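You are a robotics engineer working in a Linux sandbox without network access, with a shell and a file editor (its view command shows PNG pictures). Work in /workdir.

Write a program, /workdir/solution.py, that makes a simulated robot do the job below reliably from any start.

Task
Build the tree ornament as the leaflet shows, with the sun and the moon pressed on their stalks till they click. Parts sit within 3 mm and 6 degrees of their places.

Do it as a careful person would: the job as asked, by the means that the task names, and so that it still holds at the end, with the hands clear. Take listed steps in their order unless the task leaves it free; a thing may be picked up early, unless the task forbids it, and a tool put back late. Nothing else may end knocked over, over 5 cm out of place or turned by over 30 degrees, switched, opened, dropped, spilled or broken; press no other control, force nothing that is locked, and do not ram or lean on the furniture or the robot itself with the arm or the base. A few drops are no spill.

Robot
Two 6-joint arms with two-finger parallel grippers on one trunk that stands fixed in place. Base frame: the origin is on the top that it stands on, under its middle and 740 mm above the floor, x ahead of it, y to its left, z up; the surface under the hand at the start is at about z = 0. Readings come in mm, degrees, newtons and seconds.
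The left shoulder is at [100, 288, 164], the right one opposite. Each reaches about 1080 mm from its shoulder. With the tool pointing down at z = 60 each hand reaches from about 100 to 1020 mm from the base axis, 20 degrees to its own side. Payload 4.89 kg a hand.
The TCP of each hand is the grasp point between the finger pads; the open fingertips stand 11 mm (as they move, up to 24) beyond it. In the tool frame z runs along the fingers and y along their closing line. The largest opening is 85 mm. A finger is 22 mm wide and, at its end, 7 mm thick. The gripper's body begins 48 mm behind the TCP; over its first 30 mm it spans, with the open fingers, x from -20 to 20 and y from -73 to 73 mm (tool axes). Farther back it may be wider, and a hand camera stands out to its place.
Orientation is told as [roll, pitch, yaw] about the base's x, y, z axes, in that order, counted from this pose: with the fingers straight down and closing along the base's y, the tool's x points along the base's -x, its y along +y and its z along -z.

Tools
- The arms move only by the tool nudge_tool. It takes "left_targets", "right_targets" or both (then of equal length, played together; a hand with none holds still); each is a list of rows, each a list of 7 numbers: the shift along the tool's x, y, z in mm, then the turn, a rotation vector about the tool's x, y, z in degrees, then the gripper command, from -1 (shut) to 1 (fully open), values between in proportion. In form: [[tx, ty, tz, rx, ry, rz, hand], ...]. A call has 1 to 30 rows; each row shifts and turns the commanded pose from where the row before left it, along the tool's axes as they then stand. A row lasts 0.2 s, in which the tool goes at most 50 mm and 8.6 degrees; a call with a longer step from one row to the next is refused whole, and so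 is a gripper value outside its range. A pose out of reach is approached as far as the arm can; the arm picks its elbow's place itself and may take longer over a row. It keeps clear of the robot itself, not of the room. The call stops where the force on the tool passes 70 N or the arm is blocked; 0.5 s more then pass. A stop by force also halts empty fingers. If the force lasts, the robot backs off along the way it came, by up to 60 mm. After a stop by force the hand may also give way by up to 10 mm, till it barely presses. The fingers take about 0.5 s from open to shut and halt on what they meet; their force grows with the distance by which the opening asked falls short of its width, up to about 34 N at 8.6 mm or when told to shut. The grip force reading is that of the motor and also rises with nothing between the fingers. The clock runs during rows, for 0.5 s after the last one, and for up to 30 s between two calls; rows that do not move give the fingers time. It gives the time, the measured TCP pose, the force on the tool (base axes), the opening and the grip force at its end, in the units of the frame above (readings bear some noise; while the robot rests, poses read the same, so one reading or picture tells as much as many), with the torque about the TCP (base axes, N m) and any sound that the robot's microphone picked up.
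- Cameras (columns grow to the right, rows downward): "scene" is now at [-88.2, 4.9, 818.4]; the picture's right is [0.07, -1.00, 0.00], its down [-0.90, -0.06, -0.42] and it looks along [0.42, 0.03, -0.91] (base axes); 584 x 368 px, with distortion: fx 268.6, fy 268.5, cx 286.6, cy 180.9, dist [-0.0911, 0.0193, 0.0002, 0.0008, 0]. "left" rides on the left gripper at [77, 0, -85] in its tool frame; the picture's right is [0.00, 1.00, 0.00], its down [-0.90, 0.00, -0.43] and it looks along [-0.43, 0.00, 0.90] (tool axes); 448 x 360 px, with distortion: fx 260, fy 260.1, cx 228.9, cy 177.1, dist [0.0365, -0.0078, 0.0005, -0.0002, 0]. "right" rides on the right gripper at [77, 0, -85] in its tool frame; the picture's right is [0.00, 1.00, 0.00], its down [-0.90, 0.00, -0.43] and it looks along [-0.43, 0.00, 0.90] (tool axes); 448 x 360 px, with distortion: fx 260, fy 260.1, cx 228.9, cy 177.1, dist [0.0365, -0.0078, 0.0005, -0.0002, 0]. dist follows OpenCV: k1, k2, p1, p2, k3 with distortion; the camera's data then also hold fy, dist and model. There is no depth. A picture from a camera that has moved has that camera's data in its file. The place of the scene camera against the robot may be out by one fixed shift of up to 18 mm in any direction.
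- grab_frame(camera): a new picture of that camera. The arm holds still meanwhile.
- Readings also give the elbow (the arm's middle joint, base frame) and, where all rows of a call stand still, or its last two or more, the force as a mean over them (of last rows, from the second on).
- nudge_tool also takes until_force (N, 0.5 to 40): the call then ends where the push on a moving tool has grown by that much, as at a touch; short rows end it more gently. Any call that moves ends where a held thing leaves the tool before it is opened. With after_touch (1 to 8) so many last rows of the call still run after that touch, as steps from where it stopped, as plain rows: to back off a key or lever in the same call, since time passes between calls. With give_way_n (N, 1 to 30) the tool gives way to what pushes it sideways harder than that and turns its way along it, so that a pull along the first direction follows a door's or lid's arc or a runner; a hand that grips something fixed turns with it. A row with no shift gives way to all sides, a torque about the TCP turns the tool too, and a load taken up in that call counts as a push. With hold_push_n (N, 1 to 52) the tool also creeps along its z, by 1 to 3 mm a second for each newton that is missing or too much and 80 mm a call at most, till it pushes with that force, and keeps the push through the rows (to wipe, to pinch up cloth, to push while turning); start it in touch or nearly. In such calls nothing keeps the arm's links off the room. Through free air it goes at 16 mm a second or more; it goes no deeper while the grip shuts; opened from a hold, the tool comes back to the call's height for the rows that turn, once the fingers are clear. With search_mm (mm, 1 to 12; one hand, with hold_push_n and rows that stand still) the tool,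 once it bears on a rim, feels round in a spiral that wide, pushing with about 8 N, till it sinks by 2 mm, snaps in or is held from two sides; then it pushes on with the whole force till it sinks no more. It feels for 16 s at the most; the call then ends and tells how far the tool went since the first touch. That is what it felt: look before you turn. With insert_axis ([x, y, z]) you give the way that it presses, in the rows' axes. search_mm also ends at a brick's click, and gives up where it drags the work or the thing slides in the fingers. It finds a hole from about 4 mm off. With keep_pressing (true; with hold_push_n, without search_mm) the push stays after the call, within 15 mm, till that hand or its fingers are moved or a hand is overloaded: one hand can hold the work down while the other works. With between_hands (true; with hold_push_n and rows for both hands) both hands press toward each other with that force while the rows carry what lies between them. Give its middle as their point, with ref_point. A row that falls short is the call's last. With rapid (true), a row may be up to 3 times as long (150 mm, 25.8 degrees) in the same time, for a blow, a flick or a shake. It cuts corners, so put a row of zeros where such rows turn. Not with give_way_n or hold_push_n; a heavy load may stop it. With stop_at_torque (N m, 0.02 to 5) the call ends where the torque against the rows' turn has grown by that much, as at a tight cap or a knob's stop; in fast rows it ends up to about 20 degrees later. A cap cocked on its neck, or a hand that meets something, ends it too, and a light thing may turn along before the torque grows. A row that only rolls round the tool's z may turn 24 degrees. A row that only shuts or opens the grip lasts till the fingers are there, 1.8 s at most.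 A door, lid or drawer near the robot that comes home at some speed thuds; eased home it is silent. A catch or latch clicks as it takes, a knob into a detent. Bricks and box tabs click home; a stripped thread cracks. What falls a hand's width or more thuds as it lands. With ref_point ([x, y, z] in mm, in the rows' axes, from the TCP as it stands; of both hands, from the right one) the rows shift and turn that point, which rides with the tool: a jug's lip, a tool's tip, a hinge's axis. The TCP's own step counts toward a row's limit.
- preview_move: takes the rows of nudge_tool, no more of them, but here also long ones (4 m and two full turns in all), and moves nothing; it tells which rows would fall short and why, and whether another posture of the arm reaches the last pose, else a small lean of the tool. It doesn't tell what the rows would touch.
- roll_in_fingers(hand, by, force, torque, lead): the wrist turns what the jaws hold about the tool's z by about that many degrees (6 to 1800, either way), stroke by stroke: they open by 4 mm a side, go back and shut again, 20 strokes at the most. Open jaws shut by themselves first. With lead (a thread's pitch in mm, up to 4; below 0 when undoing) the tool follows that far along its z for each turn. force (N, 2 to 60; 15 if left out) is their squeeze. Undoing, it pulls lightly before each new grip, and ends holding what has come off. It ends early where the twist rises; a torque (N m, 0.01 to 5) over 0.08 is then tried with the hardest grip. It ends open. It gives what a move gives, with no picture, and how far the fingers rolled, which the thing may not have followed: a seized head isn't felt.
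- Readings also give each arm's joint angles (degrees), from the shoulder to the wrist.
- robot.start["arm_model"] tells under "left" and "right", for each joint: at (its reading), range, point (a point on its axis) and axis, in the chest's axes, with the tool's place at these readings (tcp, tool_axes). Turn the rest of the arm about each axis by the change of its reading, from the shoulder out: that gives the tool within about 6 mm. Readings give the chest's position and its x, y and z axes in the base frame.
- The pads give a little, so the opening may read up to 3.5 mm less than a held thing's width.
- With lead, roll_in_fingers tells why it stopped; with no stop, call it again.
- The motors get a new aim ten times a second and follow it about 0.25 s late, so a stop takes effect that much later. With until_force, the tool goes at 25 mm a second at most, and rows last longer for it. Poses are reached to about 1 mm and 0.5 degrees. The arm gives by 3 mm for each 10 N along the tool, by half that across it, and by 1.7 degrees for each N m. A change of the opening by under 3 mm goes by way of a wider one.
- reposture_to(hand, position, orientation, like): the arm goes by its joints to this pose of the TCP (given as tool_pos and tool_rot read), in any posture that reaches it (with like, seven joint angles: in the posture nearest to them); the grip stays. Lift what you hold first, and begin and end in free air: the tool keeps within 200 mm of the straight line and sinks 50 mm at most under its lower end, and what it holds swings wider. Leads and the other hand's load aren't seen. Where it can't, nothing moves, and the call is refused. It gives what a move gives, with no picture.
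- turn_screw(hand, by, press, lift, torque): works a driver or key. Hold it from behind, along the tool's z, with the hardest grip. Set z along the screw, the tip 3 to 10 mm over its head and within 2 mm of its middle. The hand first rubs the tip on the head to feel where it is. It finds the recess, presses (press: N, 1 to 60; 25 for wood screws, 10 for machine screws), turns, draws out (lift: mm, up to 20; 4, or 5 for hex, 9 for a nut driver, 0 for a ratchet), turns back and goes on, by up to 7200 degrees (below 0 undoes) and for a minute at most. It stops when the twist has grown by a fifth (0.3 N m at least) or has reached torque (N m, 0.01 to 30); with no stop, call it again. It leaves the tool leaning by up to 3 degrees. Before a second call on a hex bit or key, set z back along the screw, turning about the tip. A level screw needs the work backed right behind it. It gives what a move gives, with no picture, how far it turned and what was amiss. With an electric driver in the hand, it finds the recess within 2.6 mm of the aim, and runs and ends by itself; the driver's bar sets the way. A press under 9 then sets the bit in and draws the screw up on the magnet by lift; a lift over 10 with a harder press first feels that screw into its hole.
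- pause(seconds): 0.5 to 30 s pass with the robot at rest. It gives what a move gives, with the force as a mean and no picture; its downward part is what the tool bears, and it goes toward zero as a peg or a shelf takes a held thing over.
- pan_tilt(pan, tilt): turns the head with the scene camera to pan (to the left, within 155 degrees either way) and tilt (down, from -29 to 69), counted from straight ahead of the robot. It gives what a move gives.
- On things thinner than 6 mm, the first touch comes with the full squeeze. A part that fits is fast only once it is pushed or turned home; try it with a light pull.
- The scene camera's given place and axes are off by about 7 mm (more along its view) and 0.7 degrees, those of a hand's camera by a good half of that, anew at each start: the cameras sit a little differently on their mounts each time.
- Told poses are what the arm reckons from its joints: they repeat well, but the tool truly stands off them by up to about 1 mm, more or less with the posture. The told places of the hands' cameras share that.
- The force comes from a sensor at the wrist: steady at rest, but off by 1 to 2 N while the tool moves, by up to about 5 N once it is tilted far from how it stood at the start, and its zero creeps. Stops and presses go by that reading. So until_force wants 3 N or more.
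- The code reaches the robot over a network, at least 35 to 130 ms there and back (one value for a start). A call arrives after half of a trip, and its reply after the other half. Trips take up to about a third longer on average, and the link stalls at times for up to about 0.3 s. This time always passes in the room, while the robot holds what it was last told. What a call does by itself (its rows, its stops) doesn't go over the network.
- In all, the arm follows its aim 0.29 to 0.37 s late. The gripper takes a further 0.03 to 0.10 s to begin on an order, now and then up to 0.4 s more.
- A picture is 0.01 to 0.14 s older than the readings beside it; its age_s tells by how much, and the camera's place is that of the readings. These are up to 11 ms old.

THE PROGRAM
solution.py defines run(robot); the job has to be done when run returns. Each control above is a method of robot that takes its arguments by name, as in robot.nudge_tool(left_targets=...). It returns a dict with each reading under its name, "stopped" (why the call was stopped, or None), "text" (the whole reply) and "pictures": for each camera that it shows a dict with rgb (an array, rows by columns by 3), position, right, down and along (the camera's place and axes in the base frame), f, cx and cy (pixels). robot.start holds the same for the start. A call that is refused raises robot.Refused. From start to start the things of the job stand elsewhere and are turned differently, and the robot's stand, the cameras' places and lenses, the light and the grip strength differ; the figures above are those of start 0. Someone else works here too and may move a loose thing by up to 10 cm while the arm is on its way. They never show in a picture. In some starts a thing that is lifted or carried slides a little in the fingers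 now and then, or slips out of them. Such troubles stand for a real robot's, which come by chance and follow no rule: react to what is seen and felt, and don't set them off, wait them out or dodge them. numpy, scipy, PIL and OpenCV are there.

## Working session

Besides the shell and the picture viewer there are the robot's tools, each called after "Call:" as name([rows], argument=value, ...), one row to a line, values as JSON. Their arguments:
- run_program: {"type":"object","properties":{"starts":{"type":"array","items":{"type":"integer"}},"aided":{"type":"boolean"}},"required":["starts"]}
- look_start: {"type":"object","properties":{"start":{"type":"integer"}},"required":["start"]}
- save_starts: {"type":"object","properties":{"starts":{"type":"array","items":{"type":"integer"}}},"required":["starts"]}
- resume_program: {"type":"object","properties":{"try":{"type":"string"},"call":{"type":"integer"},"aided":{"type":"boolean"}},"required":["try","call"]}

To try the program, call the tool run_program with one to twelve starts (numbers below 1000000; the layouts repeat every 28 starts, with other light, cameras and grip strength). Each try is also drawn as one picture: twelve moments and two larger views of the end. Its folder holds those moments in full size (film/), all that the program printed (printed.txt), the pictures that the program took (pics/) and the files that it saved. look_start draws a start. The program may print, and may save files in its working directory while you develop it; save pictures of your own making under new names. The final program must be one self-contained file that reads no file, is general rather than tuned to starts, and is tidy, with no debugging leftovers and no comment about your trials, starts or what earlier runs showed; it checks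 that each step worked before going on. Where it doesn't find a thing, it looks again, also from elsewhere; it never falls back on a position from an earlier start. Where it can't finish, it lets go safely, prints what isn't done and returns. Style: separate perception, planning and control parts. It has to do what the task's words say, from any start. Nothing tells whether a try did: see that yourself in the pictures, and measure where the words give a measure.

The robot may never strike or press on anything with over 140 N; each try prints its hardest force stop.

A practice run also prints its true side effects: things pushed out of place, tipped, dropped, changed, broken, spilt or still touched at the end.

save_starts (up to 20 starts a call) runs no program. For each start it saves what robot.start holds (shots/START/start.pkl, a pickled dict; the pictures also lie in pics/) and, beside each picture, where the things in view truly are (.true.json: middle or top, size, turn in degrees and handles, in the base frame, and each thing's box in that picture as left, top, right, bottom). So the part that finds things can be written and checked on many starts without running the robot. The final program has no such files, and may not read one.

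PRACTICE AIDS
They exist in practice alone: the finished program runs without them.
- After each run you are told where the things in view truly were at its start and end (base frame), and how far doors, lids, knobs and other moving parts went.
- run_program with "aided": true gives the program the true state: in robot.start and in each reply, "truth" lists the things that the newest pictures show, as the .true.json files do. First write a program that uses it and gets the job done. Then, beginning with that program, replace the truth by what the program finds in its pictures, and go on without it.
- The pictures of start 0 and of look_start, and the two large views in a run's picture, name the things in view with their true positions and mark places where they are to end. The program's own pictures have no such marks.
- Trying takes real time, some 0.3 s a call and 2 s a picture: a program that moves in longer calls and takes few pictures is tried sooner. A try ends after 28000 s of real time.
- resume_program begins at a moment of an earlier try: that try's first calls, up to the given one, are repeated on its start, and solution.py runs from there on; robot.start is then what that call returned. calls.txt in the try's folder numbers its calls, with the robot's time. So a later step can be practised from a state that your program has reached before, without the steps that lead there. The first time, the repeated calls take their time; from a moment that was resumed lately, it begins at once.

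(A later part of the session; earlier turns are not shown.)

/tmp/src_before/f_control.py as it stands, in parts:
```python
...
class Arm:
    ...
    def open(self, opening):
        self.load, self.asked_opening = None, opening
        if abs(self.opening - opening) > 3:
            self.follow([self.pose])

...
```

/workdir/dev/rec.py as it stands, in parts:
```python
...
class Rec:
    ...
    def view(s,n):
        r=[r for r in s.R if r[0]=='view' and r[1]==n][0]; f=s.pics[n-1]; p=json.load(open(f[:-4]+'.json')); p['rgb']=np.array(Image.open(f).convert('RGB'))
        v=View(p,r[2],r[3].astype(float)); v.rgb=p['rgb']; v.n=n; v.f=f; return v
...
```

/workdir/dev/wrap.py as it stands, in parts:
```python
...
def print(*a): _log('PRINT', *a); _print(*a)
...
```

```bash
cd /workdir && cat src/e_planning.py src/f_control.py
```

```text
# ======================================================================================
# Planning
# ======================================================================================

REST = np.array([-8.0, -15, 95, 80, 90, 0])     # joint angles that keep an arm out of the way
ALOFT = np.array([60.0, -25, 75, 50, 90, 0])    # the same with its shoulder drawn back from the table
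FREE_GAP, WORK_GAP, TOUCH_GAP = 12.0, 1.5, 0.2  # the room kept on the way, at a part, and at a fallen part
HOVER = 28.0                                    # how high over its seat's rim a part waits
RUN_UP = 15.0                                   # how much higher the empty fingers wait
PUSHES = 64.0, 32.0                             # how far a hemmed-in part may be pushed at a time
FINGER_ROOM = 8.0                               # how much wider than a part the fingers open
MEETING_PLACE = np.array([330.0, 0, 380])       # where one hand shows a part to the other
BACK_OFF = shift(-35 * Z)                       # how a hand leaves a part that the other has taken
GRASP_GRADES = (0, 1), (1, 8), (8, None)        # ranges of kinds: upright, crosswise, awkward
ATTITUDES = leaning(ALL_ROUND, range(-96, 97, 12))


def tilt(tools):
    return angle_between(z_axis(tools), -Z)


def drawn_back(tools, distance):
    """Tool poses moved upward, but square to the closing line, so that open fingers pass a part."""
    closing = tools[..., :3, 1]
    return shift(distance * unit(Z - closing[..., 2:] * closing)) @ tools


def working_gripper(width):
    """Spheres that cover the gripper as it shuts on a part or lets it go."""
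    return np.unique(np.vstack([gripper_spheres(width + room) for room in (0, FINGER_ROOM)]), axis=0)


@dataclass
class Grasp:
    tool: np.ndarray
    width: float        # of the part between the fingers
    rise: float         # how far the tool is drawn back with it
    crosswise: bool


class Planner:
    """Chooses poses and ways for one arm among solids, while the other arm stands still."""
    SELF_GAP = 25.0         # the robot lets no arm come nearer to itself
    TRAVEL_COSTS = np.array([0.12, 0.03, 0.03, 0.05, 0.05, 0.04])       # for each degree of each joint

    def __init__(self, kinematics, joints, solids, other_arm, bias):
        self.kinematics, self.joints, self.solids = kinematics, joints, solids + MAST
        self.bias = bias        # a cost for turning the hand's camera that way; it also shifts a display
        self.other_arm = other_arm.copy()
        self.other_arm[other_arm[:, 3] < 13, 3] -= self.SELF_GAP - 2        # but its fingers may be neared

    def room(self, joints, carried):
        """The least gap that the arm and what it carries leave, in each posture."""
        spheres = self.kinematics.spheres(joints, carried)[:, sum(Kinematics.SPHERES[:2]):]
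        centres, radii = spheres[..., :3], spheres[..., 3]
        links = self.kinematics.forward(joints)[1]
        wrist_and_hand = spheres[:, -len(carried) - sum(Kinematics.SPHERES[6:]):]
        own = [gap_to_capsules(wrist_and_hand, *link) for link in links[:4]]
        forearm = gap_to_capsules(spheres[:, -len(carried):], *links[5])
        distances, nearest = KDTree(self.other_arm[:, :3]).query(centres, k=3)
        other = (distances - self.other_arm[nearest, 3] - radii[..., None]).min(axis=(1, 2))
        keels = 10 * gap_to(self.solids, self.kinematics.keels(joints), 0)      # they run true and need little room
        itself = np.min([*own, other], axis=0) - self.SELF_GAP
        return np.min([gap_to(self.solids, centres, radii), keels, itself, forearm], axis=0)

    def ranked(self, tools, costs, carried, gap, rise=0.0):
        """The cheapest few tool poses, in order, that keep the gap as they are drawn back by the
        rise. Travel and tightness add to the costs."""
        joints, allowed = self.kinematics.inverse(tools)
        costs = costs + np.abs(joints - self.joints) @ self.TRAVEL_COSTS + tools[:, :3, 0] @ self.bias
        costs[~allowed] = np.inf
        order = np.argsort(costs)[:np.isfinite(costs).sum()]
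        prices = np.full(len(tools), np.inf)
        for first in range(0, len(order), 200):
            live = order[first:first + 200]
            least = np.full(len(live), np.inf)
            for height in np.linspace(0, rise, 1 + int(np.ceil(rise / 14))):
                joints, allowed = self.kinematics.inverse(drawn_back(tools[live], height))
                least = np.minimum(least, self.room(joints, carried) * allowed)
                live, least = live[least >= gap], least[least >= gap]
            prices[live] = costs[live] + 30 * gap / least
            if np.isfinite(prices).sum() >= 10:
                break
        return tools[np.argsort(prices)[:min(20, np.isfinite(prices).sum())]]

    def cheapest(self, *choice):
        for tool in self.ranked(*choice):
            return tool
        raise Setback("there is no room for the hand")

    @staticmethod
    def _facing(points, axis, targets, directions, attitudes=ATTITUDES):
        """Tool poses that bring points of the tool frame to targets, and by how many degrees an
        axis of that frame then misses the nearest of the directions."""
        tools = np.reshape(shift(targets)[..., None, :, :] @ attitudes @ shift(-points)[..., None, :, :], (-1, 4, 4))
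        return tools, angle_between(tools[:, None, :3, :3] @ axis, directions).min(axis=1)

    def viewpoint(self, points, directions, distance, carried, screens):
        """A tool pose whose camera sees the points from about that far off, in one of the directions."""
        distances = distance + np.array([0, 50, 110])
        tools, misses = self._facing(CAMERA_PLACE + np.outer(distances, CLEAR_SIGHT), -CLEAR_SIGHT,
                                     points.mean(axis=0), directions)
        unseen = hidden(screens, apply(tools, [CAMERA_PLACE]), points).mean(axis=1)
        costs = misses + 0.1 * tilt(tools) + 0.2 * np.repeat(distances, len(ATTITUDES)) + 80 * unseen
        lowest = np.min(apply(tools, carried[:, :3])[..., 2] - carried[:, 3], axis=1)
        return self.cheapest(tools, np.where((misses < 75) & (lowest > 65), costs, np.inf), carried, FREE_GAP)

    def display(self, shape, grip, carried):
        """A tool pose that shows a held part to the other hand, and the direction to see it from:
        a ball from below the fingertips, any other part from the side."""
        across = self.kinematics.side * Y
        middle, where = apply(grip, [shape.middle]), MEETING_PLACE - 40 * across + 3 * self.bias
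        if isinstance(shape, Ball):
            sideways = np.vstack([ATTITUDES @ turn(Z, spin) for spin in (90, -90)])
            tools, misses = self._facing(middle, Z, where, across, sideways)
            tool = self.cheapest(tools, misses - tilt(tools) / 4, carried, FREE_GAP)
            return tool, z_axis(tool)
        tools, misses = self._facing(middle, Y, where, np.array([across, -across]))
        return self.cheapest(tools, misses + 0.3 * tilt(tools), carried, FREE_GAP), across

    def offerings(self, grip, carried):
        """Tool poses, the best first, that hold a part crosswise and about upright for the other hand."""
        places = MEETING_PLACE + np.array([(0, 0, -110), (-40, 0, -50), (0, 0, 10)])
        uprights = shift(places)[:, None, None] @ turn(Z, ALL_ROUND)[:, None]
        tools = np.reshape(uprights @ inv(grip) @ turn(Z, (0, -12, 12)), (-1, 4, 4))
        costs = angle_between(z_axis(tools), X + self.kinematics.side * Y) + angle_between(z_axis(tools @ grip), Z)
        can_back_off = self.kinematics.inverse(tools @ BACK_OFF)[1]
        return self.ranked(tools, np.where(can_back_off, costs, np.inf), carried, FREE_GAP)

    def placement(self, shape, grip, width, seats):
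        """The best tool pose that holds a part in a seat (or in one of several), or None."""
        tools = np.reshape(seats[..., None, :, :] @ turn(Z, shape.turns) @ inv(grip), (-1, 4, 4))
        costs = np.where(tilt(tools) < 47, tilt(tools), np.inf)
        return next(iter(self.ranked(tools, costs, working_gripper(width), WORK_GAP, shape.depth + HOVER)), None)

    def _rise(self, shape, pose):
        """How far a part has to be lifted to come well clear of what it stands in or leans on."""
        heights = np.arange(HOLE_DEPTH, 150, 2)
        centres, radii = apply(raised(pose, heights[:, None] + 6), shape.spheres[:, :3]), shape.spheres[:, 3]
        return HOVER + heights[np.argmax(gap_to(self.solids, centres, radii) > 0)]

    def grasp(self, shape, pose, seat, kinds):
        """The best grasp on a part within a range of kinds, or None. One that can also seat it comes first."""
        rise = self._rise(shape, pose)
        for kind, (width, tips) in islice(enumerate(shape.grasps(pose)), *kinds):
            tools = tips[(tilt(tips) < 70) & (np.abs(tips[:, 2, 1]) < 0.65)] @ shift(-fingertip(width) * Z)
            aside, _, beyond = apply(inv(tools) @ pose, [shape.middle])[:, 0].T
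            costs = angle_between(z_axis(tools), -z_axis(pose)) + 0.3 * tilt(tools) + 2 * beyond + np.abs(aside)
            tools = self.ranked(tools, costs, working_gripper(width), TOUCH_GAP if kind else WORK_GAP, rise + RUN_UP)
            if len(tools):
                seating = (tool for tool in tools if self.placement(shape, inv(tool) @ pose, width, seat) is not None)
                return Grasp(next(seating, tools[0]), width, rise, crosswise=kind > 0)
        return None

    def _ways_out(self, shape, pose):
        """Level ways for a fallen part, each a row of shifts; the freest, to the most open place, first."""
        ways = shift(np.linspace(0, np.vstack([reach * bearing(ALL_ROUND, 90) for reach in PUSHES]), 9, axis=1))
        swept = apply(ways @ raised(pose, 4), shape.spheres[:, :3])
        snags = np.sum(gap_to(self.solids, swept, shape.spheres[:, 3]) < 0, axis=1)
        openness = gap_to(self.solids, swept[:, -1, :, None] + 70 * Z, 0).mean(axis=1)
        return ways[np.argsort(3 * snags - openness + unit(place(ways[:, -1])) @ self.bias / 2)]

    def push(self, shape, pose):
        """A tool pose with the shut fingertips behind a fallen part and a shift toward the open, or None."""
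        fingers, rim = gripper_spheres(0), border(apply(pose, shape.patch), 14)[0]
        outward = unit((rim - apply(pose, [shape.middle])) * (1, 1, 0))
        spots = np.vstack([rim + clearance * outward for clearance in (12, 20)])
        tools, leans = self._facing(fingertip(0) * Z, Z, spots, -Z, leaning(range(0, 360, 20), range(-30, 31, 15)))
        tools = raised(tools, PAD * np.sin(np.radians(leans))[:, None])
        beside = gap_to([solid.at(pose) for solid in shape.solids], apply(tools, fingers[:, :3]), fingers[:, 3])
        tools = self._passing(tools[beside > WORK_GAP], shift(np.outer((0, HOVER / 2, HOVER), Z)), fingers)
        inward = (apply(pose, [shape.middle]) - place(tools @ shift(fingertip(0) * Z))) * (1, 1, 0)
        for way in self._ways_out(shape, pose):
            askew = angle_between(inward, place(way[-1])) + tilt(tools) / 3
            behind = tools[np.argsort(askew)[:np.sum(askew < 40)]]
            for tool in self._passing(behind, [*way, raised(way[-1], HOVER)], fingers):
                return tool, way[-1]
        return None

    def _passing(self, tools, shifts, carried):
        """The tool poses that have room after each of the shifts."""
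        for step in shifts:
            joints, allowed = self.kinematics.inverse(step @ tools)
            tools = tools[self.room(joints, carried) * allowed > TOUCH_GAP]
        return tools

    def set_down(self, ball, grip, spots):
        """A tool pose that sets a ball on one of the spots with its flat as far down as may be."""
        tools, leans = self._facing(place(grip), z_axis(grip), spots, Z)
        heights = ball.radius * np.cos(np.maximum(np.arccos(ball.flat / ball.radius) - np.radians(leans), 0))
        crowding = 1500 / np.maximum(gap_to(self.solids, spots[:, None] + 70 * Z, 0), 1)
        costs = leans + np.repeat(crowding, len(ATTITUDES))
        costs[(tilt(tools) > 65) | (leans > angle_between(z_axis(grip), -Z) + 1)] = np.inf
        return self.cheapest(raised(tools, heights[:, None]), costs, working_gripper(ball.width), WORK_GAP, HOVER)

    def route(self, tool, carried):
        """Tool poses, one for each row, that lead round all obstacles to a pose."""
        ends = np.vstack([self.joints, self.kinematics.inverse(tool)[0]])
        stops = self._stops(ends)
        nodes = np.vstack([ends, stops[self.room(stops, carried) > FREE_GAP / 3]])
        for gap in (FREE_GAP, FREE_GAP / 3, WORK_GAP):
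            legs = self._shortest_way(nodes, carried, gap)
            if legs:
                return self._paced(*map(np.concatenate, zip(*legs)))
        raise Setback("there is no clear way for the arm")

    def _stops(self, ends):
        """Postures that a way may pass: above and round both ends, and high over the table."""
        offsets = np.vstack([np.outer((30, 70, 130, 200, 300), Z), 120 * bearing(np.arange(0, 360, 72), 50)])
        beside, allowed = self.kinematics.inverse(shift(offsets)[:, None] @ self.kinematics.forward(ends)[0])
        high = np.array([[pan, *REST[1:5], spin] for pan in (*ends[:, 0], 15) for spin in ends[:, 5]])
        rocked = [high[:4] + (0, lift, -lift, 0, 0, 0) for lift in (14, -27)]       # these lift the keels
        return np.vstack([beside[allowed], high, *rocked, (ends + high[[0, 3]]) / 2])

    def _shortest_way(self, nodes, carried, gap):
        """Postures and gaps along each leg from the first node to the second, or None. A leg is
        checked only when the shortest way wants it; next to a tight end it may be tight too."""
        hands = apply(self.kinematics.forward(nodes)[0], [0 * Z, -Kinematics.HAND * Z])
        lengths = norm(hands[:, None] - hands, axis=-1).max(axis=-1) + norm(nodes[:, None] - nodes, axis=-1) / 2 + 20
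        end_gaps, legs = np.clip(self.room(nodes[:2], carried), (-np.inf, 0), WORK_GAP) - 1, {}
        while len(legs) < 250:
            totals, previous = dijkstra(lengths, indices=0, return_predecessors=True)
            if np.isinf(totals[1]):
                break
            way = [(previous[1], 1)]
            while way[0][0] != 0:
                way.insert(0, (previous[way[0][0]], way[0][0]))
            if all(leg in legs for leg in way):
                return [legs[leg] for leg in way]
            a, b = next(leg for leg in way if leg not in legs)
            joints = np.linspace(nodes[a], nodes[b], 2 + int(lengths[a, b] / 6))
            legs[a, b] = joints, self.room(joints, carried)
            near_ends = np.min(end_gaps + gap * norm(joints[:, None] - nodes[:2], axis=-1) / 24, axis=1)
            if np.any(legs[a, b][1] < np.minimum(gap, near_ends)):
                lengths[a, b] = lengths[b, a] = np.inf
        return None

    def _paced(self, joints, gaps):
        """Rows along a way: short where it is tight and toward the end, since the arm lags."""
        tools = self.kinematics.forward(joints)[0]
        moved = norm(np.diff(apply(tools, [0 * Z, 100 * Z, CAMERA_PLACE]), axis=0), axis=-1).max(axis=1)
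        turned = norm(rotation_vector(inv(tools[:-1]) @ tools[1:]), axis=1)
        to_go = np.cumsum(moved[::-1])[::-1]
        strides = np.minimum(np.clip(1.5 * gaps[1:], 10, 46), 6 + 0.7 * to_go)
        clock = np.r_[0, np.cumsum(np.maximum(moved / strides, turned / 8.3))]
        ticks = np.linspace(0, clock[-1], 2 + int(clock[-1]))[1:]
        return self.kinematics.forward(np.transpose([np.interp(ticks, clock, angles) for angles in joints.T]))[0]


# ======================================================================================
# Control
# ======================================================================================

class Arm:
    """Moves one arm and its gripper, and keeps track of the part that it holds."""
    MOST_ROWS = 30

    def __init__(self, robot, hand):
        self.robot, self.hand = robot, hand
        self.kinematics = Kinematics(hand, robot.start)
        self.load = None            # the part in the fingers
        self.grip = None            # its pose in the tool frame
        self.load_width = 0.0
        self.sure_of_grip = False
        self._read(robot.start)
        self.asked_opening = min(self.opening, WIDE_OPEN)

    def _read(self, reply):
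        roll, pitch, yaw = reply[f"{self.hand}_tool_rot"]
        turned = turn(Z, yaw) @ turn(Y, pitch) @ turn(X, roll)
        self.pose = shift(reply[f"{self.hand}_tool_pos"]) @ turned @ POINTING_DOWN
        self.joints = self.kinematics.inverse(self.pose)[0][0]
        self.opening = reply[f"{self.hand}_opening"]

    def carried(self):
        """Spheres in the tool frame that cover the gripper and its load, even if that slides a little."""
        if not self.load:
            return gripper_spheres(self.asked_opening)
        centres, radii = np.hsplit(self.load.shape.spheres, [3])
        load = [np.c_[apply(self.grip, centres) + slide * Z, radii] for slide in (0, 15)]
        return np.vstack([gripper_spheres(self.load_width), *load])

    def holds_crosswise(self):
        return not isinstance(self.load.shape, Ball) and angle_between(z_axis(self.grip), -Z) > 55

    def spheres(self, joints=None):
        """Spheres that cover the arm and its gripper, as it stands or in another posture."""
        return self.kinematics.spheres(self.joints if joints is None else joints, gripper_spheres(self.opening))[0]

    def follow(self, poses, **options):
        """Goes through tool poses, one in each row. Returns why it stopped early, or None."""
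        steps = inv([self.pose, *poses[:-1]]) @ poses
        command = np.full(len(steps), 2 * self.asked_opening / WIDE_OPEN - 1)
        rows = np.c_[place(steps), rotation_vector(steps), command].tolist()
        for first in range(0, len(rows), self.MOST_ROWS):
            reply = self.robot.nudge_tool(**{f"{self.hand}_targets": rows[first:first + self.MOST_ROWS]}, **options)
            self._read(reply)
            if self.load:
                self._watch_load(reply)
            if reply["stopped"]:
                return reply["stopped"]
            if "out of reach" in reply["text"]:
                raise Setback(f"the {self.hand} arm cannot reach")
        return None

    def _watch_load(self, reply):
        part = self.load
        part.pose = self.pose @ self.grip
        part.clicked |= "snap" in reply["text"]
        if self.opening < self.load_width - 4.5:
            self.load, part.pose, part.last_place = None, None, place(self.pose)
            self.draw_back(max(BASE_TOP + HOVER + 2 * part.shape.middle[2] - part.last_place[2], 0))    # it may stand
            raise Setback(f"the {part.name} slipped out of the fingers")

    def line(self, goal, stride, **options):
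        """Goes straight to a tool pose in rows of about that length."""
        step = inv(self.pose) @ goal
        count = 1 + int(max(norm(place(step)) / stride, norm(rotation_vector(step)) / 4))
        shares = np.arange(1, count + 1) / count
        return self.follow(self.pose @ shift(np.outer(shares, place(step))) @ turn(rotation_vector(step), shares),
                           **options)

    def draw_back(self, distance):
        self.line(drawn_back(self.pose, distance), 8)

    def feel_for_hole(self, force):
        """Presses straight down and feels round till the held part sinks."""
        self.follow([self.pose] * 2, hold_push_n=force, search_mm=3, insert_axis=(-Z @ self.pose[:3, :3]).tolist())

    def release(self):
        self.load, self.asked_opening = None, self.load_width + FINGER_ROOM
        self.follow([self.pose])

    def lower_and_release(self, farthest):
        """Goes down till the load touches something, lets it go and draws back."""
        self.line(drawn_back(self.pose, -farthest), 3, until_force=4)
        self.release()
        self.draw_back(45)

    def shut_on(self, part, grasp):
        self.load_width, self.asked_opening = grasp.width, 0.0
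        self.follow([self.pose] * 2)
        if not -4.0 < self.opening - self.load_width < 2.0:
            self.release()
            raise Setback(f"the fingers did not shut on the {part.name}")
        self.load, self.grip, part.stands_in = part, inv(grasp.tool) @ part.pose, None


class Rig:
    """Both arms and the cameras. One arm moves at a time."""

    def __init__(self, robot, world):
        self.robot, self.world = robot, world
        self.arms = [Arm(robot, hand) for hand in HANDS]
        self.mounts = {camera: np.eye(4) for camera in ("scene", *HANDS)}
        self.bias = np.zeros(3)     # makes the plans of a new attempt differ from the last

    def other(self, arm):
        return self.arms[1 - self.arms.index(arm)]

    def nearest_arm(self, point):
        return min(self.arms, key=lambda arm: norm(arm.kinematics.shoulder - point))

    def planner(self, arm, *without, other_at=None):
        solids = self.world.solids(arm.load, *without)
        return Planner(arm.kinematics, arm.joints, solids, self.other(arm).spheres(other_at), self.bias)

    def travel(self, arm, tool):
        if arm.follow(self.planner(arm).route(tool, arm.carried())):
            raise Setback(f"the {arm.hand} arm was stopped on its way")

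    def park(self, arm, posture=REST):
        if np.abs(arm.joints - posture)[:5].max() > 3:
            self.travel(arm, arm.kinematics.forward(posture)[0][0])

    def give_room(self, arm, posture=REST):
        self.park(self.other(arm), posture)

    def view(self, camera):
        picture = self.robot.grab_frame(camera=camera)["pictures"][camera]
        return View(picture, self.mounts[camera], np.vstack([arm.spheres() for arm in self.arms]))

    def look(self, arm, points, directions, distance, subject=None):
        """Takes a hand's camera to see points from about that far off, in one of the directions."""
        carried = arm.carried() if arm.load else np.vstack([arm.carried(), gripper_spheres(WIDE_OPEN)])
        screens = self.world.solids(subject, arm.load) + MAST
        self.travel(arm, self.planner(arm).viewpoint(points, directions, distance, carried, screens))
        if not arm.load:
            arm.asked_opening = WIDE_OPEN
        arm.follow([arm.pose])
        return self.view(arm.hand)

    def look_round(self, arm, points, directions, distance, count, spacing, subject):
        """Views of points from up to so many of the directions, that many degrees apart."""
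        views = []
        while len(views) < count and len(directions):
            views.append(self.look(arm, points, directions, distance, subject))
            angles = angle_between(directions, views[-1].eye - points.mean(axis=0))
            directions = directions[angles > max(spacing, angles.min())]
        return views
```

```bash
cd /workdir && sed -n 500,552p runs/036_start130/log.txt | cut -c1-260; cat dev/x_lay.py
```

```text
444 1038s SEEN left resin half [294.1  -6.1  43.3] tilt 89.8 ERR [1.1 0.9 0.3] ttilt 90
445 1057s l pick.push_out.travel [364.3 -46.  178.4] F [-0.7 -0.1 -0.9] op 0.0 32.3  
446 1059s l pick.push_out.travel [351.9  41.6  98.3] F [-0.5 -0.3 -0.1] op 0.0 32.4  
447 1063s l pick.push_out.line [351.1  42.1  69.5] F [-0.2  0.3 -0.3] op 0.0 32.0  
448 1067s l pick.push_out.line [343.3  11.7  69.5] F [-0.2  0.1 -0.2] op 0.0 32.5  
449 1069s l pick.push_out.line [343.2  12.   97.8] F [-0.1  0.1 -0.6] op 0.0 32.2  
449 1069s PRINT Trying again: no hand can get at the left resin half.
450 1074s l look_round.look.travel [288.3   8.7 196.1] F [-0.3 -0.5  0.8] op 0.0 32.3  
451 1075s l look_round.look_round.look [288.3   8.7 196. ] F [-0.6 -0.6  0.8] op 85.1 0.2  
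453 1081s l look_round.look.travel [281.3 -53.5 195.6] F [-1.3 -0.4 -0.2] op 85.1 0.0  
454 1082s l look_round.look_round.look [281.2 -53.1 196. ] F [-1.2 -0.5 -0.1] op 85.1 0.1  
455 1082s FIT GREEN_RESIN [106, 107] agree 0.39 moved [-6.1 -1.2  0.7] [-1.1 -0.9 -3.6]
455 1082s FIT GREEN_RESIN [106, 107] agree 0.90 moved [ 8.1 30.8  0.1] [-0.4 -0.2 -0. ]
455 1082s SEEN left resin half [293.9  -6.2  43.7] tilt 89.5 ERR [0.9 0.8 0.7] ttilt 90
456 1100s l pick.push_out.travel [369.9 -47.1 177.4] F [-0.2 -0.5  0. ] op 0.0 31.3  
457 1103s l pick.push_out.travel [350.7  41.5  98.7] F [-0.2 -0.2 -0.3] op 0.0 31.8  
458 1106s l pick.push_out.line [351.5  41.1  70.2] F [-0.1  0.  -0.2] op 0.0 32.3  
459 1110s l pick.push_out.line [342.5  11.2  70.2] F [-0.1  0.3 -0.6] op 0.0 32.2  
460 1112s l pick.push_out.line [342.3  11.3  98.3] F [-0.1  0.  -0.2] op 0.0 32.1  
460 1112s PRINT Trying again: no hand can get at the left resin half.
461 1117s l look_round.look.travel [289.    8.6 197.2] F [-0.6 -0.6  0.5] op 0.0 32.5  
462 1118s l look_round.look_round.look [289.1   8.6 197.2] F [-0.4 -0.4  0.7] op 85.1 0.1  
464 1122s l look_round.look.travel [ 265.8 -111.7  103.7] F [-2.   0.3 -0.8] op 85.1 0.0  
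465 1123s l look_round.look_round.look [ 266.  -111.5  103.8] F [-2.1  0.2 -0.4] op 85.1 0.0  
466 1123s FIT GREEN_RESIN [108, 109] agree 0.35 moved [3.  4.7 0.4] [ 1.4  4.1 -7.4]
466 1123s FIT GREEN_RESIN [108, 109] agree 0.44 moved [ 6.  20.   9.6] [-2.2 -4.  -2.1]
467 1126s l look_round.look.travel [ 262.2 -116.8  195. ] F [-2.4  0.3 -0.8] op 85.1 0.1  
468 1127s l search_round.look_round.look [ 262.5 -116.8  194.9] F [-2.2 -0.1 -0.5] op 85.1 0.1  
470 1130s l look_round.look.travel [271.4  66.2 243.5] F [-0.9 -0.6  0.6] op 85.1 0.0  
471 1131s l search_round.look_round.look [271.3  66.1 243.5] F [-0.9 -0.3  0.4] op 85.1 0.0  
473 1134s l look_round.look.travel [347.1  46.3 243.6] F [-0.9  0.1  0.1] op 85.1 0.0  
474 1135s l search_round.look_round.look [346.9  46.3 243.5] F [-0.8 -0.2 -0.3] op 85.1 0.0  
475 1135s FIT GREEN_RESIN [110, 111, 112] agree 0.35 moved [-9.1 -6.   1. ] [ -6.1 -10.7  -3.4]
475 1135s FIT GREEN_RESIN [110, 111, 112] agree 0.92 moved [ 0.6  0.3 -1.4] [-0.3  3.8 -0.5]
475 1135s FIT GREEN_RESIN [110, 111, 112] agree 0.69 moved [  5.7  -9.8 -14.1] [ 0.1  6.6 -5.1]
475 1135s FIT GREEN_RESIN [110, 111, 112] agree 0.34 moved [-3.2 -8.   4.2] [-4.8  4.9 -1.5]
475 1135s FIT GREEN_RESIN [110, 111, 112] agree 0.30 moved [-14.6  12.8   1.3] [ 4.3  2.4 -1.6]
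475 1135s FIT GREEN_RESIN [110, 111, 112] agree 0.35 moved [-6.5 -7.9  3.8] [5.4 1.2 5. ]
476 1156s l look_round.look.travel [297.   15.2 152.6] F [-0.4 -0.1  0.8] op 85.1 0.2  
477 1157s l look_round.look_round.look [297.1  15.2 152.7] F [-0.6 -0.2  0.5] op 85.1 0.0  
479 1162s l look_round.look.travel [276.7 -66.5 121.3] F [-2.  -0.2 -0.7] op 85.1 0.1  
480 1162s l look_round.look_round.look [276.8 -66.3 121.5] F [-1.7 -0.3 -0.3] op 85.1 0.0  
481 1162s FIT GREEN_RESIN [113, 114] agree 0.91 moved [ 0.1 -0.4 -0.4] [-0.6 -0.7 -0. ]
481 1162s FIT GREEN_RESIN [113, 114] agree 0.91 moved [ 0.1 -0.4 -0.4] [-0.6 -0.8  0. ]
481 1162s SEEN left resin half [293.9  -6.7  43.2] tilt 89.2 ERR [0.9 0.3 0.2] ttilt 90
482 1180s l pick.push_out.travel [375.6  -6.4 161.2] F [-0.2 -0.1 -0.6] op 5.9 38.6  stops so far: 1, the hardest at 93 N stopped in row 24 the force on the tool passed its limit at 93 N (the readings are from after the stop)
482 1180s PRINT Trying again: the left arm was stopped on its way.
483 1185s l look_round.look.travel [270.6 106.5 231.5] F [-0.8  0.1  0.9] op 5.9 38.8  stops so far: 1, the hardest at 93 N
484 1186s l look_round.look_round.look [270.6 106.5 231.4] F [-0.7 -0.3  1.1] op 85.1 0.1  heard: thud stops so far: 1, the hardest at 93 N
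486 1192s l look_round.look.travel [297.5 -55.6 186.5] F [-1.3 -0.6 -0.4] op 85.1 0.1  stops so far: 1, the hardest at 93 N
487 1193s l look_round.look_round.look [297.4 -55.6 186.5] F [-1.5 -0.3 -0.7] op 85.1 0.1  stops so far: 1, the hardest at 93 N
488 1193s FIT GREEN_RESIN [115, 116] agree 0.41 moved [ 9.8 -0.   3.4] [ 1.  -2.1  4.5]
488 1193s FIT GREEN_RESIN [115, 116] agree 0.39 moved [11.7 -5.5  1.4] [-8.4 -8.8 -2.7]

# ---- experiment: topple resin halves on the base and knock the stalks, to practise the recovery ----
def _run(robot):
    b=Builder(robot); w=b.world; Builder.ATTEMPTS=8
    rng=np.random.default_rng(9+int(abs(robot.start['pictures']['scene']['f']*1e4+robot.start['pictures']['scene']['cx']*1e3)))
    def mount(part):
        try: b.mount(part)
        except Setback as e: print('FAILED',e); b.clear_hands()
    for part in w.parts:
        if part in w.parts[7:9]:
            try:
                b.surveyor.find(part); arm=b.pick(part); S=w.solids(part); n=0; P=part.shape.spheres[:,:3]
                for _ in range(9000):
                    foot=w.base.pose@shift((rng.uniform(-58,55),rng.uniform(-135,100),45))@turn(Z,rng.uniform(0,360)); at=foot@turn(Y,30); tool=None
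                    m=apply(inv(w.base.pose)@foot@turn(Y,90),[part.shape.middle])[0]
                    if abs(m[0])>52 or abs(m[1])>125 or gap_to(S,apply(foot@turn(Y,range(30,91,6)),P),3).min()<1: continue
                    if min(gap_to(S,apply(raised(at,h),P),4) for h in range(5,110,10))>3: tool=b.rig.planner(arm).placement(part.shape,arm.grip,6,at)
                    if tool is not None:
                        flat=raised(foot,-2)@turn(Y,90); n+=1
                        if n>12 or not any(b.rig.planner(a,part,other_at=REST).grasp(part.shape,flat,w.seat(part),(1,None)) for a in b.rig.arms): break
                if tool is None: raise Setback('none')
                b.rig.travel(arm,raised(tool,100)); arm.line(tool,8,until_force=6); arm.load_width=22; arm.release(); part.last_place=place(arm.pose); part.pose=None; arm.draw_back(70); _log('DROP',part.name)
            except Setback as e: _log('NODROP',e)
        mount(part)
    for ball in w.parts[2:4]: mount(ball)
    b.clear_hands()
```

```bash
cd /workdir && ls runs/036_start130/pics | grep png | sed -n 110,122p; ls dev; ls runs | tail -50 | tr '\n' ' '
```

```text
210_left.png
213_left.png
216_left.png
219_left.png
228_left.png
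236_left.png
239_left.png
243_left.png
246_left.png
254_left.png
264_left.png
267_left.png
272_right.png
M.pkl
base0.py
base1.py
bench.py
build.sh
cam0.py
ed.py
lg.sh
lib.py
m2.pkl
mock.py
mocks.sh
mont.py
mtip.py
mtip.sh
rec.py
short.sh
showfit.py
sum.py
t1.py
t10.py
t11.py
t12.py
t13.py
t14.py
t2.py
t20.py
t21.py
t22.py
t23.py
t24.py
t25.py
t26.py
t27.py
t28.py
t29.py
t3.py
t30.py
t31.py
t32.py
t33.py
t34.py
t35.py
t36.py
t37.py
t38.py
t39.py
t4.py
t40.py
t41.py
t42.py
t43.py
t44.py
t45.py
t46.py
t47.py
t48.py
t49.py
t5.py
t50.py
t51.py
t52.py
t53.py
t54.py
t55.py
t56.py
t57.py
t58.py
t59.py
t6.py
t7.py
t8.py
t9.py
tip.sh
tips.pkl
unpk.py
wrap.py
x_drop.py
x_lay.py
x_res.py
x_tip.py
027_start83 028_start116 029_start116 030_start120 030_start121 030_start122 030_start123 030_start124 030_start125 030_start126 030_start127 030_start128 030_start129 030_start130 030_start131 031_start132 031_start133 031_start134 031_start135 031_start136 031_start137 031_start138 031_start139 031_start140 031_start141 031_start142 031_start143 032_start144 032_start145 032_start146 032_start147 033_start147 034_start121 034_start128 034_start130 034_start136 034_start139 034_start146 035_start121 035_start128 035_start130 035_start136 035_start139 035_start146 036_start121 036_start128 036_start130 036_start136 036_start139 036_start146 
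```

```bash
cd /workdir && cat dev/rec.py; cat dev/build.sh; cat src/c_body.py
```

```text
exec(open('/workdir/dev/lib.py').read())
from PIL import Image
class Rec:
    def __init__(s,d):
        s.d=d if os.path.isdir(d) else glob.glob(f'/workdir/runs/{d}')[0]; s.R=pickle.load(open(s.d+'/rec.dat','rb'))
        s.pics=sorted([f for f in glob.glob(s.d+'/pics/*.png') if not os.path.basename(f).startswith('000_')],key=lambda f:int(os.path.basename(f).split('_')[0]))
        s.fits=[r for r in s.R if r[0]=='fit']; s.spots=[r for r in s.R if r[0]=='spot']
    def view(s,n):
        r=[r for r in s.R if r[0]=='view' and r[1]==n][0]; f=s.pics[n-1]; p=json.load(open(f[:-4]+'.json')); p['rgb']=np.array(Image.open(f).convert('RGB'))
        v=View(p,r[2],r[3].astype(float)); v.rgb=p['rgb']; v.n=n; v.f=f; return v
def solids_of(a): return [Solid(r[:16].reshape(4,4).astype(float),r[16:19].astype(float),float(r[19])) for r in a]
def shape_of(n): return globals()[n] if n.isupper() else globals()[n]()
#!/bin/bash
cd /workdir; python - "$@" <<'P'
import glob,sys
s='\n\n\n'.join(open(f).read().strip('\n') for f in sorted(glob.glob('src/*.py')))+'\n'
if sys.argv[1:]!=['final']: s+=open('dev/wrap.py').read()+''.join(open(f).read() for f in sys.argv[1:])
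compile(s,'x','exec'); open('solution.py','w').write(s); print(s.count('\n'),'lines')
P
# ======================================================================================
# The robot's body
# ======================================================================================

HANDS = ("right", "left")
POINTING_DOWN = turn(Y, 180)
WIDE_OPEN = 85.0
CAMERA_PLACE = np.array([77.0, 0, -85])
CLEAR_SIGHT = unit(np.array([-0.30, 0, 0.95]))      # a line of sight that passes the fingers
MAST = [capsule((0, 0, -20), (0, 0, 25), 52), capsule((0, 0, 40), (0, 0, 70), 42),
        block((-120, -28, 85), (76, 28, 112)), capsule((0, 0, 100), (-165, 0, 800), 22),
        block((-200, -60, 760), (-40, 60, 900))]


def fingertip(opening):
    """How far the fingertips stand beyond the TCP."""
    return np.sqrt(57.0 ** 2 - (opening / 2 - 5) ** 2) - 32.2


def gripper_spheres(opening):
    """Rows of x, y, z, radius in the tool frame that cover the gripper and its camera."""
    pad, tip = opening / 2, fingertip(opening)
    knuckle = np.linspace((pad + 22, tip - 52), (55 + opening / 14, tip - 95), 4)
    finger = [(x, pad + 3.7, tip - 3, 4) for x in (-8, 0, 8)]
    finger += [(x, pad + 6.7, tip - back, 7.5) for x in (-5, 5) for back in (12, 21, 30, 39)]
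    finger += [(x, y, z, 12.5) for x in (-7, 7) for y, z in [(pad + 9, tip - 50), *knuckle]]
    body = [(0, y, -70, 22) for y in (-22, 0, 22)] + [(0, 0, z, 41) for z in (-114, -140, -170)]
    fittings = [(79, 0, -97, 24), (52, 0, -115, 13), (-40, 0, -102, 28)]
    return np.vstack([finger, np.array(finger) * (1, -1, 1, 1), body, fittings])


class Kinematics:
    """One six-joint arm in its elbow-up posture. All methods work on arrays of postures."""
    UPPER_ARM, FOREARM, WRIST_SIDE, WRIST, HAND = 425.0, 392.0, 134.0, 100.0, 242.0
    SPHERES = (2, 4, 4, 10, 4, 12, 5, 5, 4)     # how many cover each link
    LOW = np.array([-120.0, -85, 15, -20, 22, -171])
    HIGH = np.array([130.0, 100, 157, 215, 158, 171])

    def __init__(self, hand, readings):
        self.side = 1 if hand == "right" else -1
        self.shoulder = np.add(readings["arm_model"][hand]["point"][0], readings["chest position"])

    def _wrist_frame(self, heading, pitch, roll):
        return turn(Z, heading) @ turn(Y, pitch) @ turn(X, roll) @ POINTING_DOWN

    def _on_housing(self, joints, points):
        """Where points of the drum at the upper arm's root are; their y runs along its axis."""
        pan, lift = np.atleast_2d(joints).T[:2]
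        return apply(shift(self.shoulder) @ turn(Z, self.side * pan) @ turn(Y, lift), points * (1, self.side, 1))

    def keels(self, joints):
        """Points on the two edges under that drum, which pass just over the shortest parts."""
        return self._on_housing(joints, np.array([(x, y, -65.5) for x in (-25, 25) for y in range(155, 206, 5)]))

    def forward(self, joints):
        """The tool's poses, and the links from the foot out as capsules (end, end, radius)."""
        pan, lift, elbow, bend, twist, spin = np.atleast_2d(joints).T
        heading = turn(Z, self.side * pan)
        inward = self.side * heading[:, :3, 1]
        upper, fore, link = (z_axis(heading @ turn(Y, angle))
                             for angle in (lift, lift + elbow, lift + elbow - bend + 90))
        shoulder = np.broadcast_to(self.shoulder, inward.shape)
        knee = shoulder + self.UPPER_ARM * upper
        cuff = knee + self.FOREARM * fore
        wrist = cuff + self.WRIST_SIDE * inward + self.WRIST * link
        tool = self._wrist_frame(self.side * pan, lift + elbow - bend, self.side * (90 - twist))
        tool = shift(wrist + self.HAND * z_axis(tool)) @ tool @ turn(Z, self.side * spin)
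        links = [(shoulder - 150 * Z, shoulder - 105 * Z, 76),
                 (shoulder - 100 * Z, shoulder + 20 * Z, 60),
                 (shoulder + 38 * inward, shoulder + 158 * inward, 60),
                 (shoulder + 138 * inward, knee + 138 * inward, 50),
                 (knee + 27 * inward, knee + 147 * inward, 55),
                 (knee + 7 * inward, cuff + 7 * inward, 38),
                 (cuff - 13 * inward, cuff + 127 * inward, 40),
                 (wrist - 120 * link, wrist, 40),
                 (wrist - 20 * z_axis(tool), wrist + 60 * z_axis(tool), 40)]
        return tool, links

    def inverse(self, tools):
        """Joint angles for the tool's poses, and which of them the joints allow."""
        tools = np.reshape(tools, (-1, 4, 4))
        x, y, z = (place(tools) - self.HAND * z_axis(tools) - self.shoulder).T
        out = np.sqrt(np.maximum(x * x + y * y - self.WRIST_SIDE ** 2, 0))
        heading = np.degrees(np.arctan2(y, x) - self.side * np.arctan2(self.WRIST_SIDE, out))
        along = z_axis(turn(Z, -heading) @ tools)
        roll = np.degrees(np.arcsin(np.clip(along[:, 1], -1, 1)))
        pitch = np.arctan2(-along[:, 0], -along[:, 2])
        reach, height = out - self.WRIST * np.cos(pitch), z + self.WRIST * np.sin(pitch)
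        a, b = self.UPPER_ARM, self.FOREARM
        elbow = np.arccos(np.clip((reach ** 2 + height ** 2 - a * a - b * b) / (2 * a * b), -1, 1))
        lift = np.arctan2(reach, height) - np.arctan2(b * np.sin(elbow), a + b * np.cos(elbow))
        lift, elbow, pitch = np.degrees([lift, elbow, pitch])
        rest = inv(self._wrist_frame(heading, pitch, roll)) @ tools
        spin = np.degrees(np.arctan2(rest[:, 1, 0], rest[:, 0, 0]))
        joints = np.c_[self.side * heading, lift, elbow, lift + elbow - pitch,
                       90 - self.side * roll, self.side * spin]
        ahead_of_mast = x + self.shoulder[0] > -50
        return joints, ahead_of_mast & (out > 70) & np.all((joints > self.LOW) & (joints < self.HIGH), axis=1)

    def spheres(self, joints, carried):
        """Spheres that cover the links and what the tool carries (spheres in its frame)."""
        tool, links = self.forward(joints)
        groups = [(np.linspace(a, b, count, axis=1), radius) for (a, b, radius), count in zip(links, self.SPHERES)]
        groups.insert(3, (self._on_housing(joints, ring(38, 12)[0][:, (0, 2, 1)] + 187 * Y), 19))
        groups.append((apply(tool, carried[:, :3]), carried[:, 3]))
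        return np.hstack([np.insert(centres, 3, radii, axis=2) for centres, radii in groups])
```

```bash
cd /workdir && python - <<'P'
from PIL import Image
import glob,os
fs=sorted(glob.glob('runs/036_start130/pics/*.png'),key=lambda f:int(os.path.basename(f).split('_')[0]))
sel=[f for f in fs if 476<=int(os.path.basename(f).split('_')[0])<=489]
print(sel)
ims=[Image.open(f).convert('RGB') for f in sel]
W=Image.new('RGB',(448*2,360*2))
for i,im in enumerate(ims[:4]): W.paste(im,((i%2)*448,(i//2)*360))
W.save('/tmp/m130.png')
P
cat dev/x_res.py; cat dev/wrap.py; cat dev/t58.py
```

```text
['runs/036_start130/pics/479_left.png', 'runs/036_start130/pics/482_left.png', 'runs/036_start130/pics/485_left.png', 'runs/036_start130/pics/488_left.png']
# ---- experiment: go on with a partly built ornament ----
def _run(robot):
    b=Builder(robot); w=b.world; Builder.ATTEMPTS=4; N=8
    w.base.pose=np.eye(4)
    for p in w.parts[:N]: p.pose=p.seat; p.stands_in=w.base; p.clicked=isinstance(p.shape,Ball)
    w.move(w.base,shift((235,20,0))); w.move(w.board,shift((235,20,0)))
    _g=Planner.grasp
    def g(self,shape,pose,seat,rise):
        r=_g(self,shape,pose,seat,rise)
        if r: _log('GRASP',r.width,r.crosswise,'tool in part',place(inv(pose)@r.tool),'z',z_axis(inv(pose)@r.tool)*10,'y',(inv(pose)@r.tool)[:3,1]*10,'tilt',tilt(r.tool)); _REC.append(('grasp',pose,r.tool,r.width,_sol(self.solids),self.joints,self.other_arm))
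        return r
    Planner.grasp=g
    for part in w.parts[N:]:
        try: b.mount(part)
        except Setback as e:
            print('FAILED',e); b.clear_hands(); break
    b.clear_hands()


# ---- development logging (not part of the final program) ----
import sys as _s, pickle as _p, time as _t, traceback as _tb, re as _re
np.set_printoptions(precision=1, suppress=True, linewidth=200)
_LOG = open('log.txt', 'w'); _S = dict(t=0, truth=[], n=0, k=0, rig=None, pic=0); _REC = []
def _log(*a): _LOG.write(' '.join(map(str, (_S['k'], f"{_S['t']:.0f}s", *a))) + '\n'); _LOG.flush()
_print = print
def print(*a): _log('PRINT', *a); _print(*a)
_NAMES = {'short stalk': 'short walnut', 'long stalk': 'long walnut', 'moon': 'white moon', 'sun': 'orange sun', 'short wooden half': 'short wooden', 'right wooden half': 'tall', 'left wooden half': 'tall', 'teal resin half': 'teal', 'left resin half': 'green', 'right resin half': 'green', 'ornament base': 'blue orn', 'parts board': 'ornament parts'}
def _vs(thing):
    if thing.pose is None or thing.name not in _NAMES: return ''
    sh = thing.shape; m = (sh.radius - sh.flat) / 2 * Z if isinstance(sh, Ball) else sh.middle if isinstance(sh, Piece) else (2, 0, 28) if isinstance(sh, Base) else (0, 0, 15)
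    c = apply(thing.pose, [m])[0]; T = [t for t in _S['truth'] if t['name'].startswith(_NAMES[thing.name])]
    s = f'{thing.name} {c} tilt {angle_between(z_axis(thing.pose), Z):.1f}'
    if T: t = min(T, key=lambda t: norm(t['centre'] - c)); s += f" ERR {c - t['centre']} ttilt {t['tilt']}"
    return s
class _Robot:
    def __init__(s, r): s.r = r; s.start = r.start; s.Refused = r.Refused
    def __getattr__(s, name):
        def call(**k):
            o = getattr(s.r, name)(**k); _S['k'] += 1; _S['t'] = o.get('time', _S['t']); _S['truth'] = o.get('truth', _S['truth']); _S['o'] = o
            if name == 'grab_frame': _S['pic'] += 1
            return o
        return call
_read = Arm._read
def _r(self, o):
    _read(self, o)
    if o is not _S.get('o'): return
    h = self.hand; st = [f.name for f in _tb.extract_stack()[-6:-2] if not f.name.startswith('_')]
    ex = ' '.join(l for l in o['text'].split('\n') if not l.startswith(('time', 'left_', 'right_', 'chest', 'head', 'left joints', 'right joints')))
    ex = _re.sub(r'\((left|right) hand\): |; the commanded pose.*', '', ex).replace('the force on the tool changed by as much as was asked', 'TOUCH')
    if self.load: self.load.pose = self.pose @ self.grip
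    _log(h[0], '.'.join(st[-3:]), place(self.pose), 'F', np.array(o[h + '_ft_force']), 'op', o[h + '_opening'], o[h + '_grip_force'], _vs(self.load) if self.load else '', ex)
Arm._read = _r
_vi = View.__init__
def _v(self, picture, mount, spheres): _vi(self, picture, mount, spheres); self.n = _S['pic']; _REC.append(('view', self.n, mount, spheres.astype(np.float32)))
View.__init__ = _v
def _sol(solids): return np.array([np.r_[s.pose.ravel(), s.half, s.radius] for s in solids], np.float32)
def _nm(shape): return next((k for k, v in globals().items() if v is shape), type(shape).__name__)
_fit = fit_outline
def fit_outline(views, shape, pose, slack, solids, mount_slack=FIXED):
    _REC.append(('fit', _S['k'], [v.n for v in views], _nm(shape), pose, slack, _sol(solids), mount_slack, _S['truth']))
    p, a = _fit(views, shape, pose, slack, solids, mount_slack)
    _log('FIT', _nm(shape), [v.n for v in views], f'agree {a:.2f} moved', place(p - pose), rotation_vector(p @ inv(pose)), *(['mount', place(views[0].mount), rotation_vector(views[0].mount)] if np.any(mount_slack) else []))
    return p, a
_ref = Surveyor.refine
def _rf(self, thing, *a, **k): r = _ref(self, thing, *a, **k); _log('SEEN', _vs(thing)); return r
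Surveyor.refine = _rf
_spot = spot
def spot(view, shape, solids, *a, **k):
    r = _spot(view, shape, solids, *a, **k); _REC.append(('spot', _S['k'], view.n, _nm(shape), view.mount, _sol(solids))); _log('SPOT', _nm(shape), view.n, *[place(p).round() for p in r]); return r
_sock = find_socket
def find_socket(*a):
    r = _sock(*a); _log('SOCKET', None if r is None else f'{angle_between(r, -Z):.0f}'); return r
_run = run
def run(robot):
    try: _run(_Robot(robot))
    except Exception: _log(_tb.format_exc()); raise
    finally: _log('CPU', round(_t.process_time())); _p.dump(_REC, open('rec.dat', 'wb'))
exec(open('/workdir/dev/t55.py').read().split("\nif __name__")[0])
S=[int(l.split()[0]) for l in open('/tmp/reach.txt') if l.strip().endswith(' None')]
for s in S[int(sys.argv[1])::2]:
    B,p,n,c=scene(s); out=[]
    for k in range(3):
        t0=time.time(); d=next(filter(None,(B.rig.planner(a,p,other_at=REST).push(p.shape,p.pose) for a in B.rig.arms)),None)
        if not d: out.append('nodrag'); break
        p.pose=d[1]@p.pose; m=apply(p.pose,[p.shape.middle])[0]; P=apply(p.pose,p.shape.spheres[:,:3])
        if B.world.ground(P).max()<20: p.pose=raised(p.pose,B.world.ground(P).max()+3-m[2])
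        g=can(B,p); out.append(f'{place(d[1])[:2].round()} l{tilt(d[0]):.0f} {g} {time.time()-t0:.0f}s')
        if g: break
    print(s,p.name[:6],c[:2].round(),*out,flush=True)
```

View /tmp/m130.png

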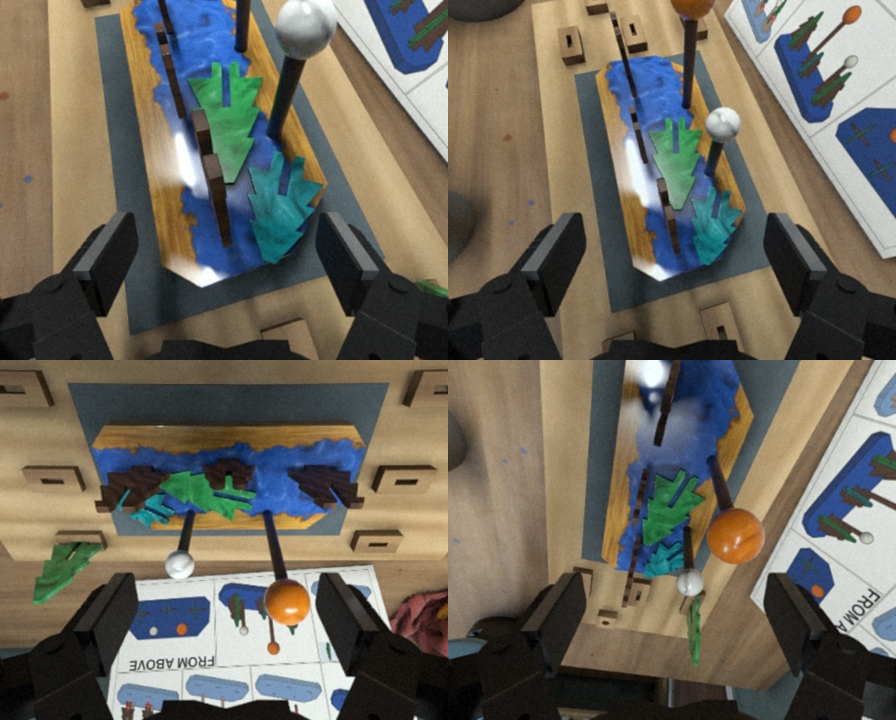

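```bash
cd /workdir && export OMP_NUM_THREADS=1 && python - <<'P'
exec(open('/workdir/dev/rec.py').read())
r=Rec('036_start130')
W=Image.new('RGB',(448*2,360))
for i,n in enumerate((114,115)): W.paste(Image.fromarray(r.view(n).rgb),(i*448,0))
W.save('/tmp/m130.png')
P
```

```text
(no output)
```

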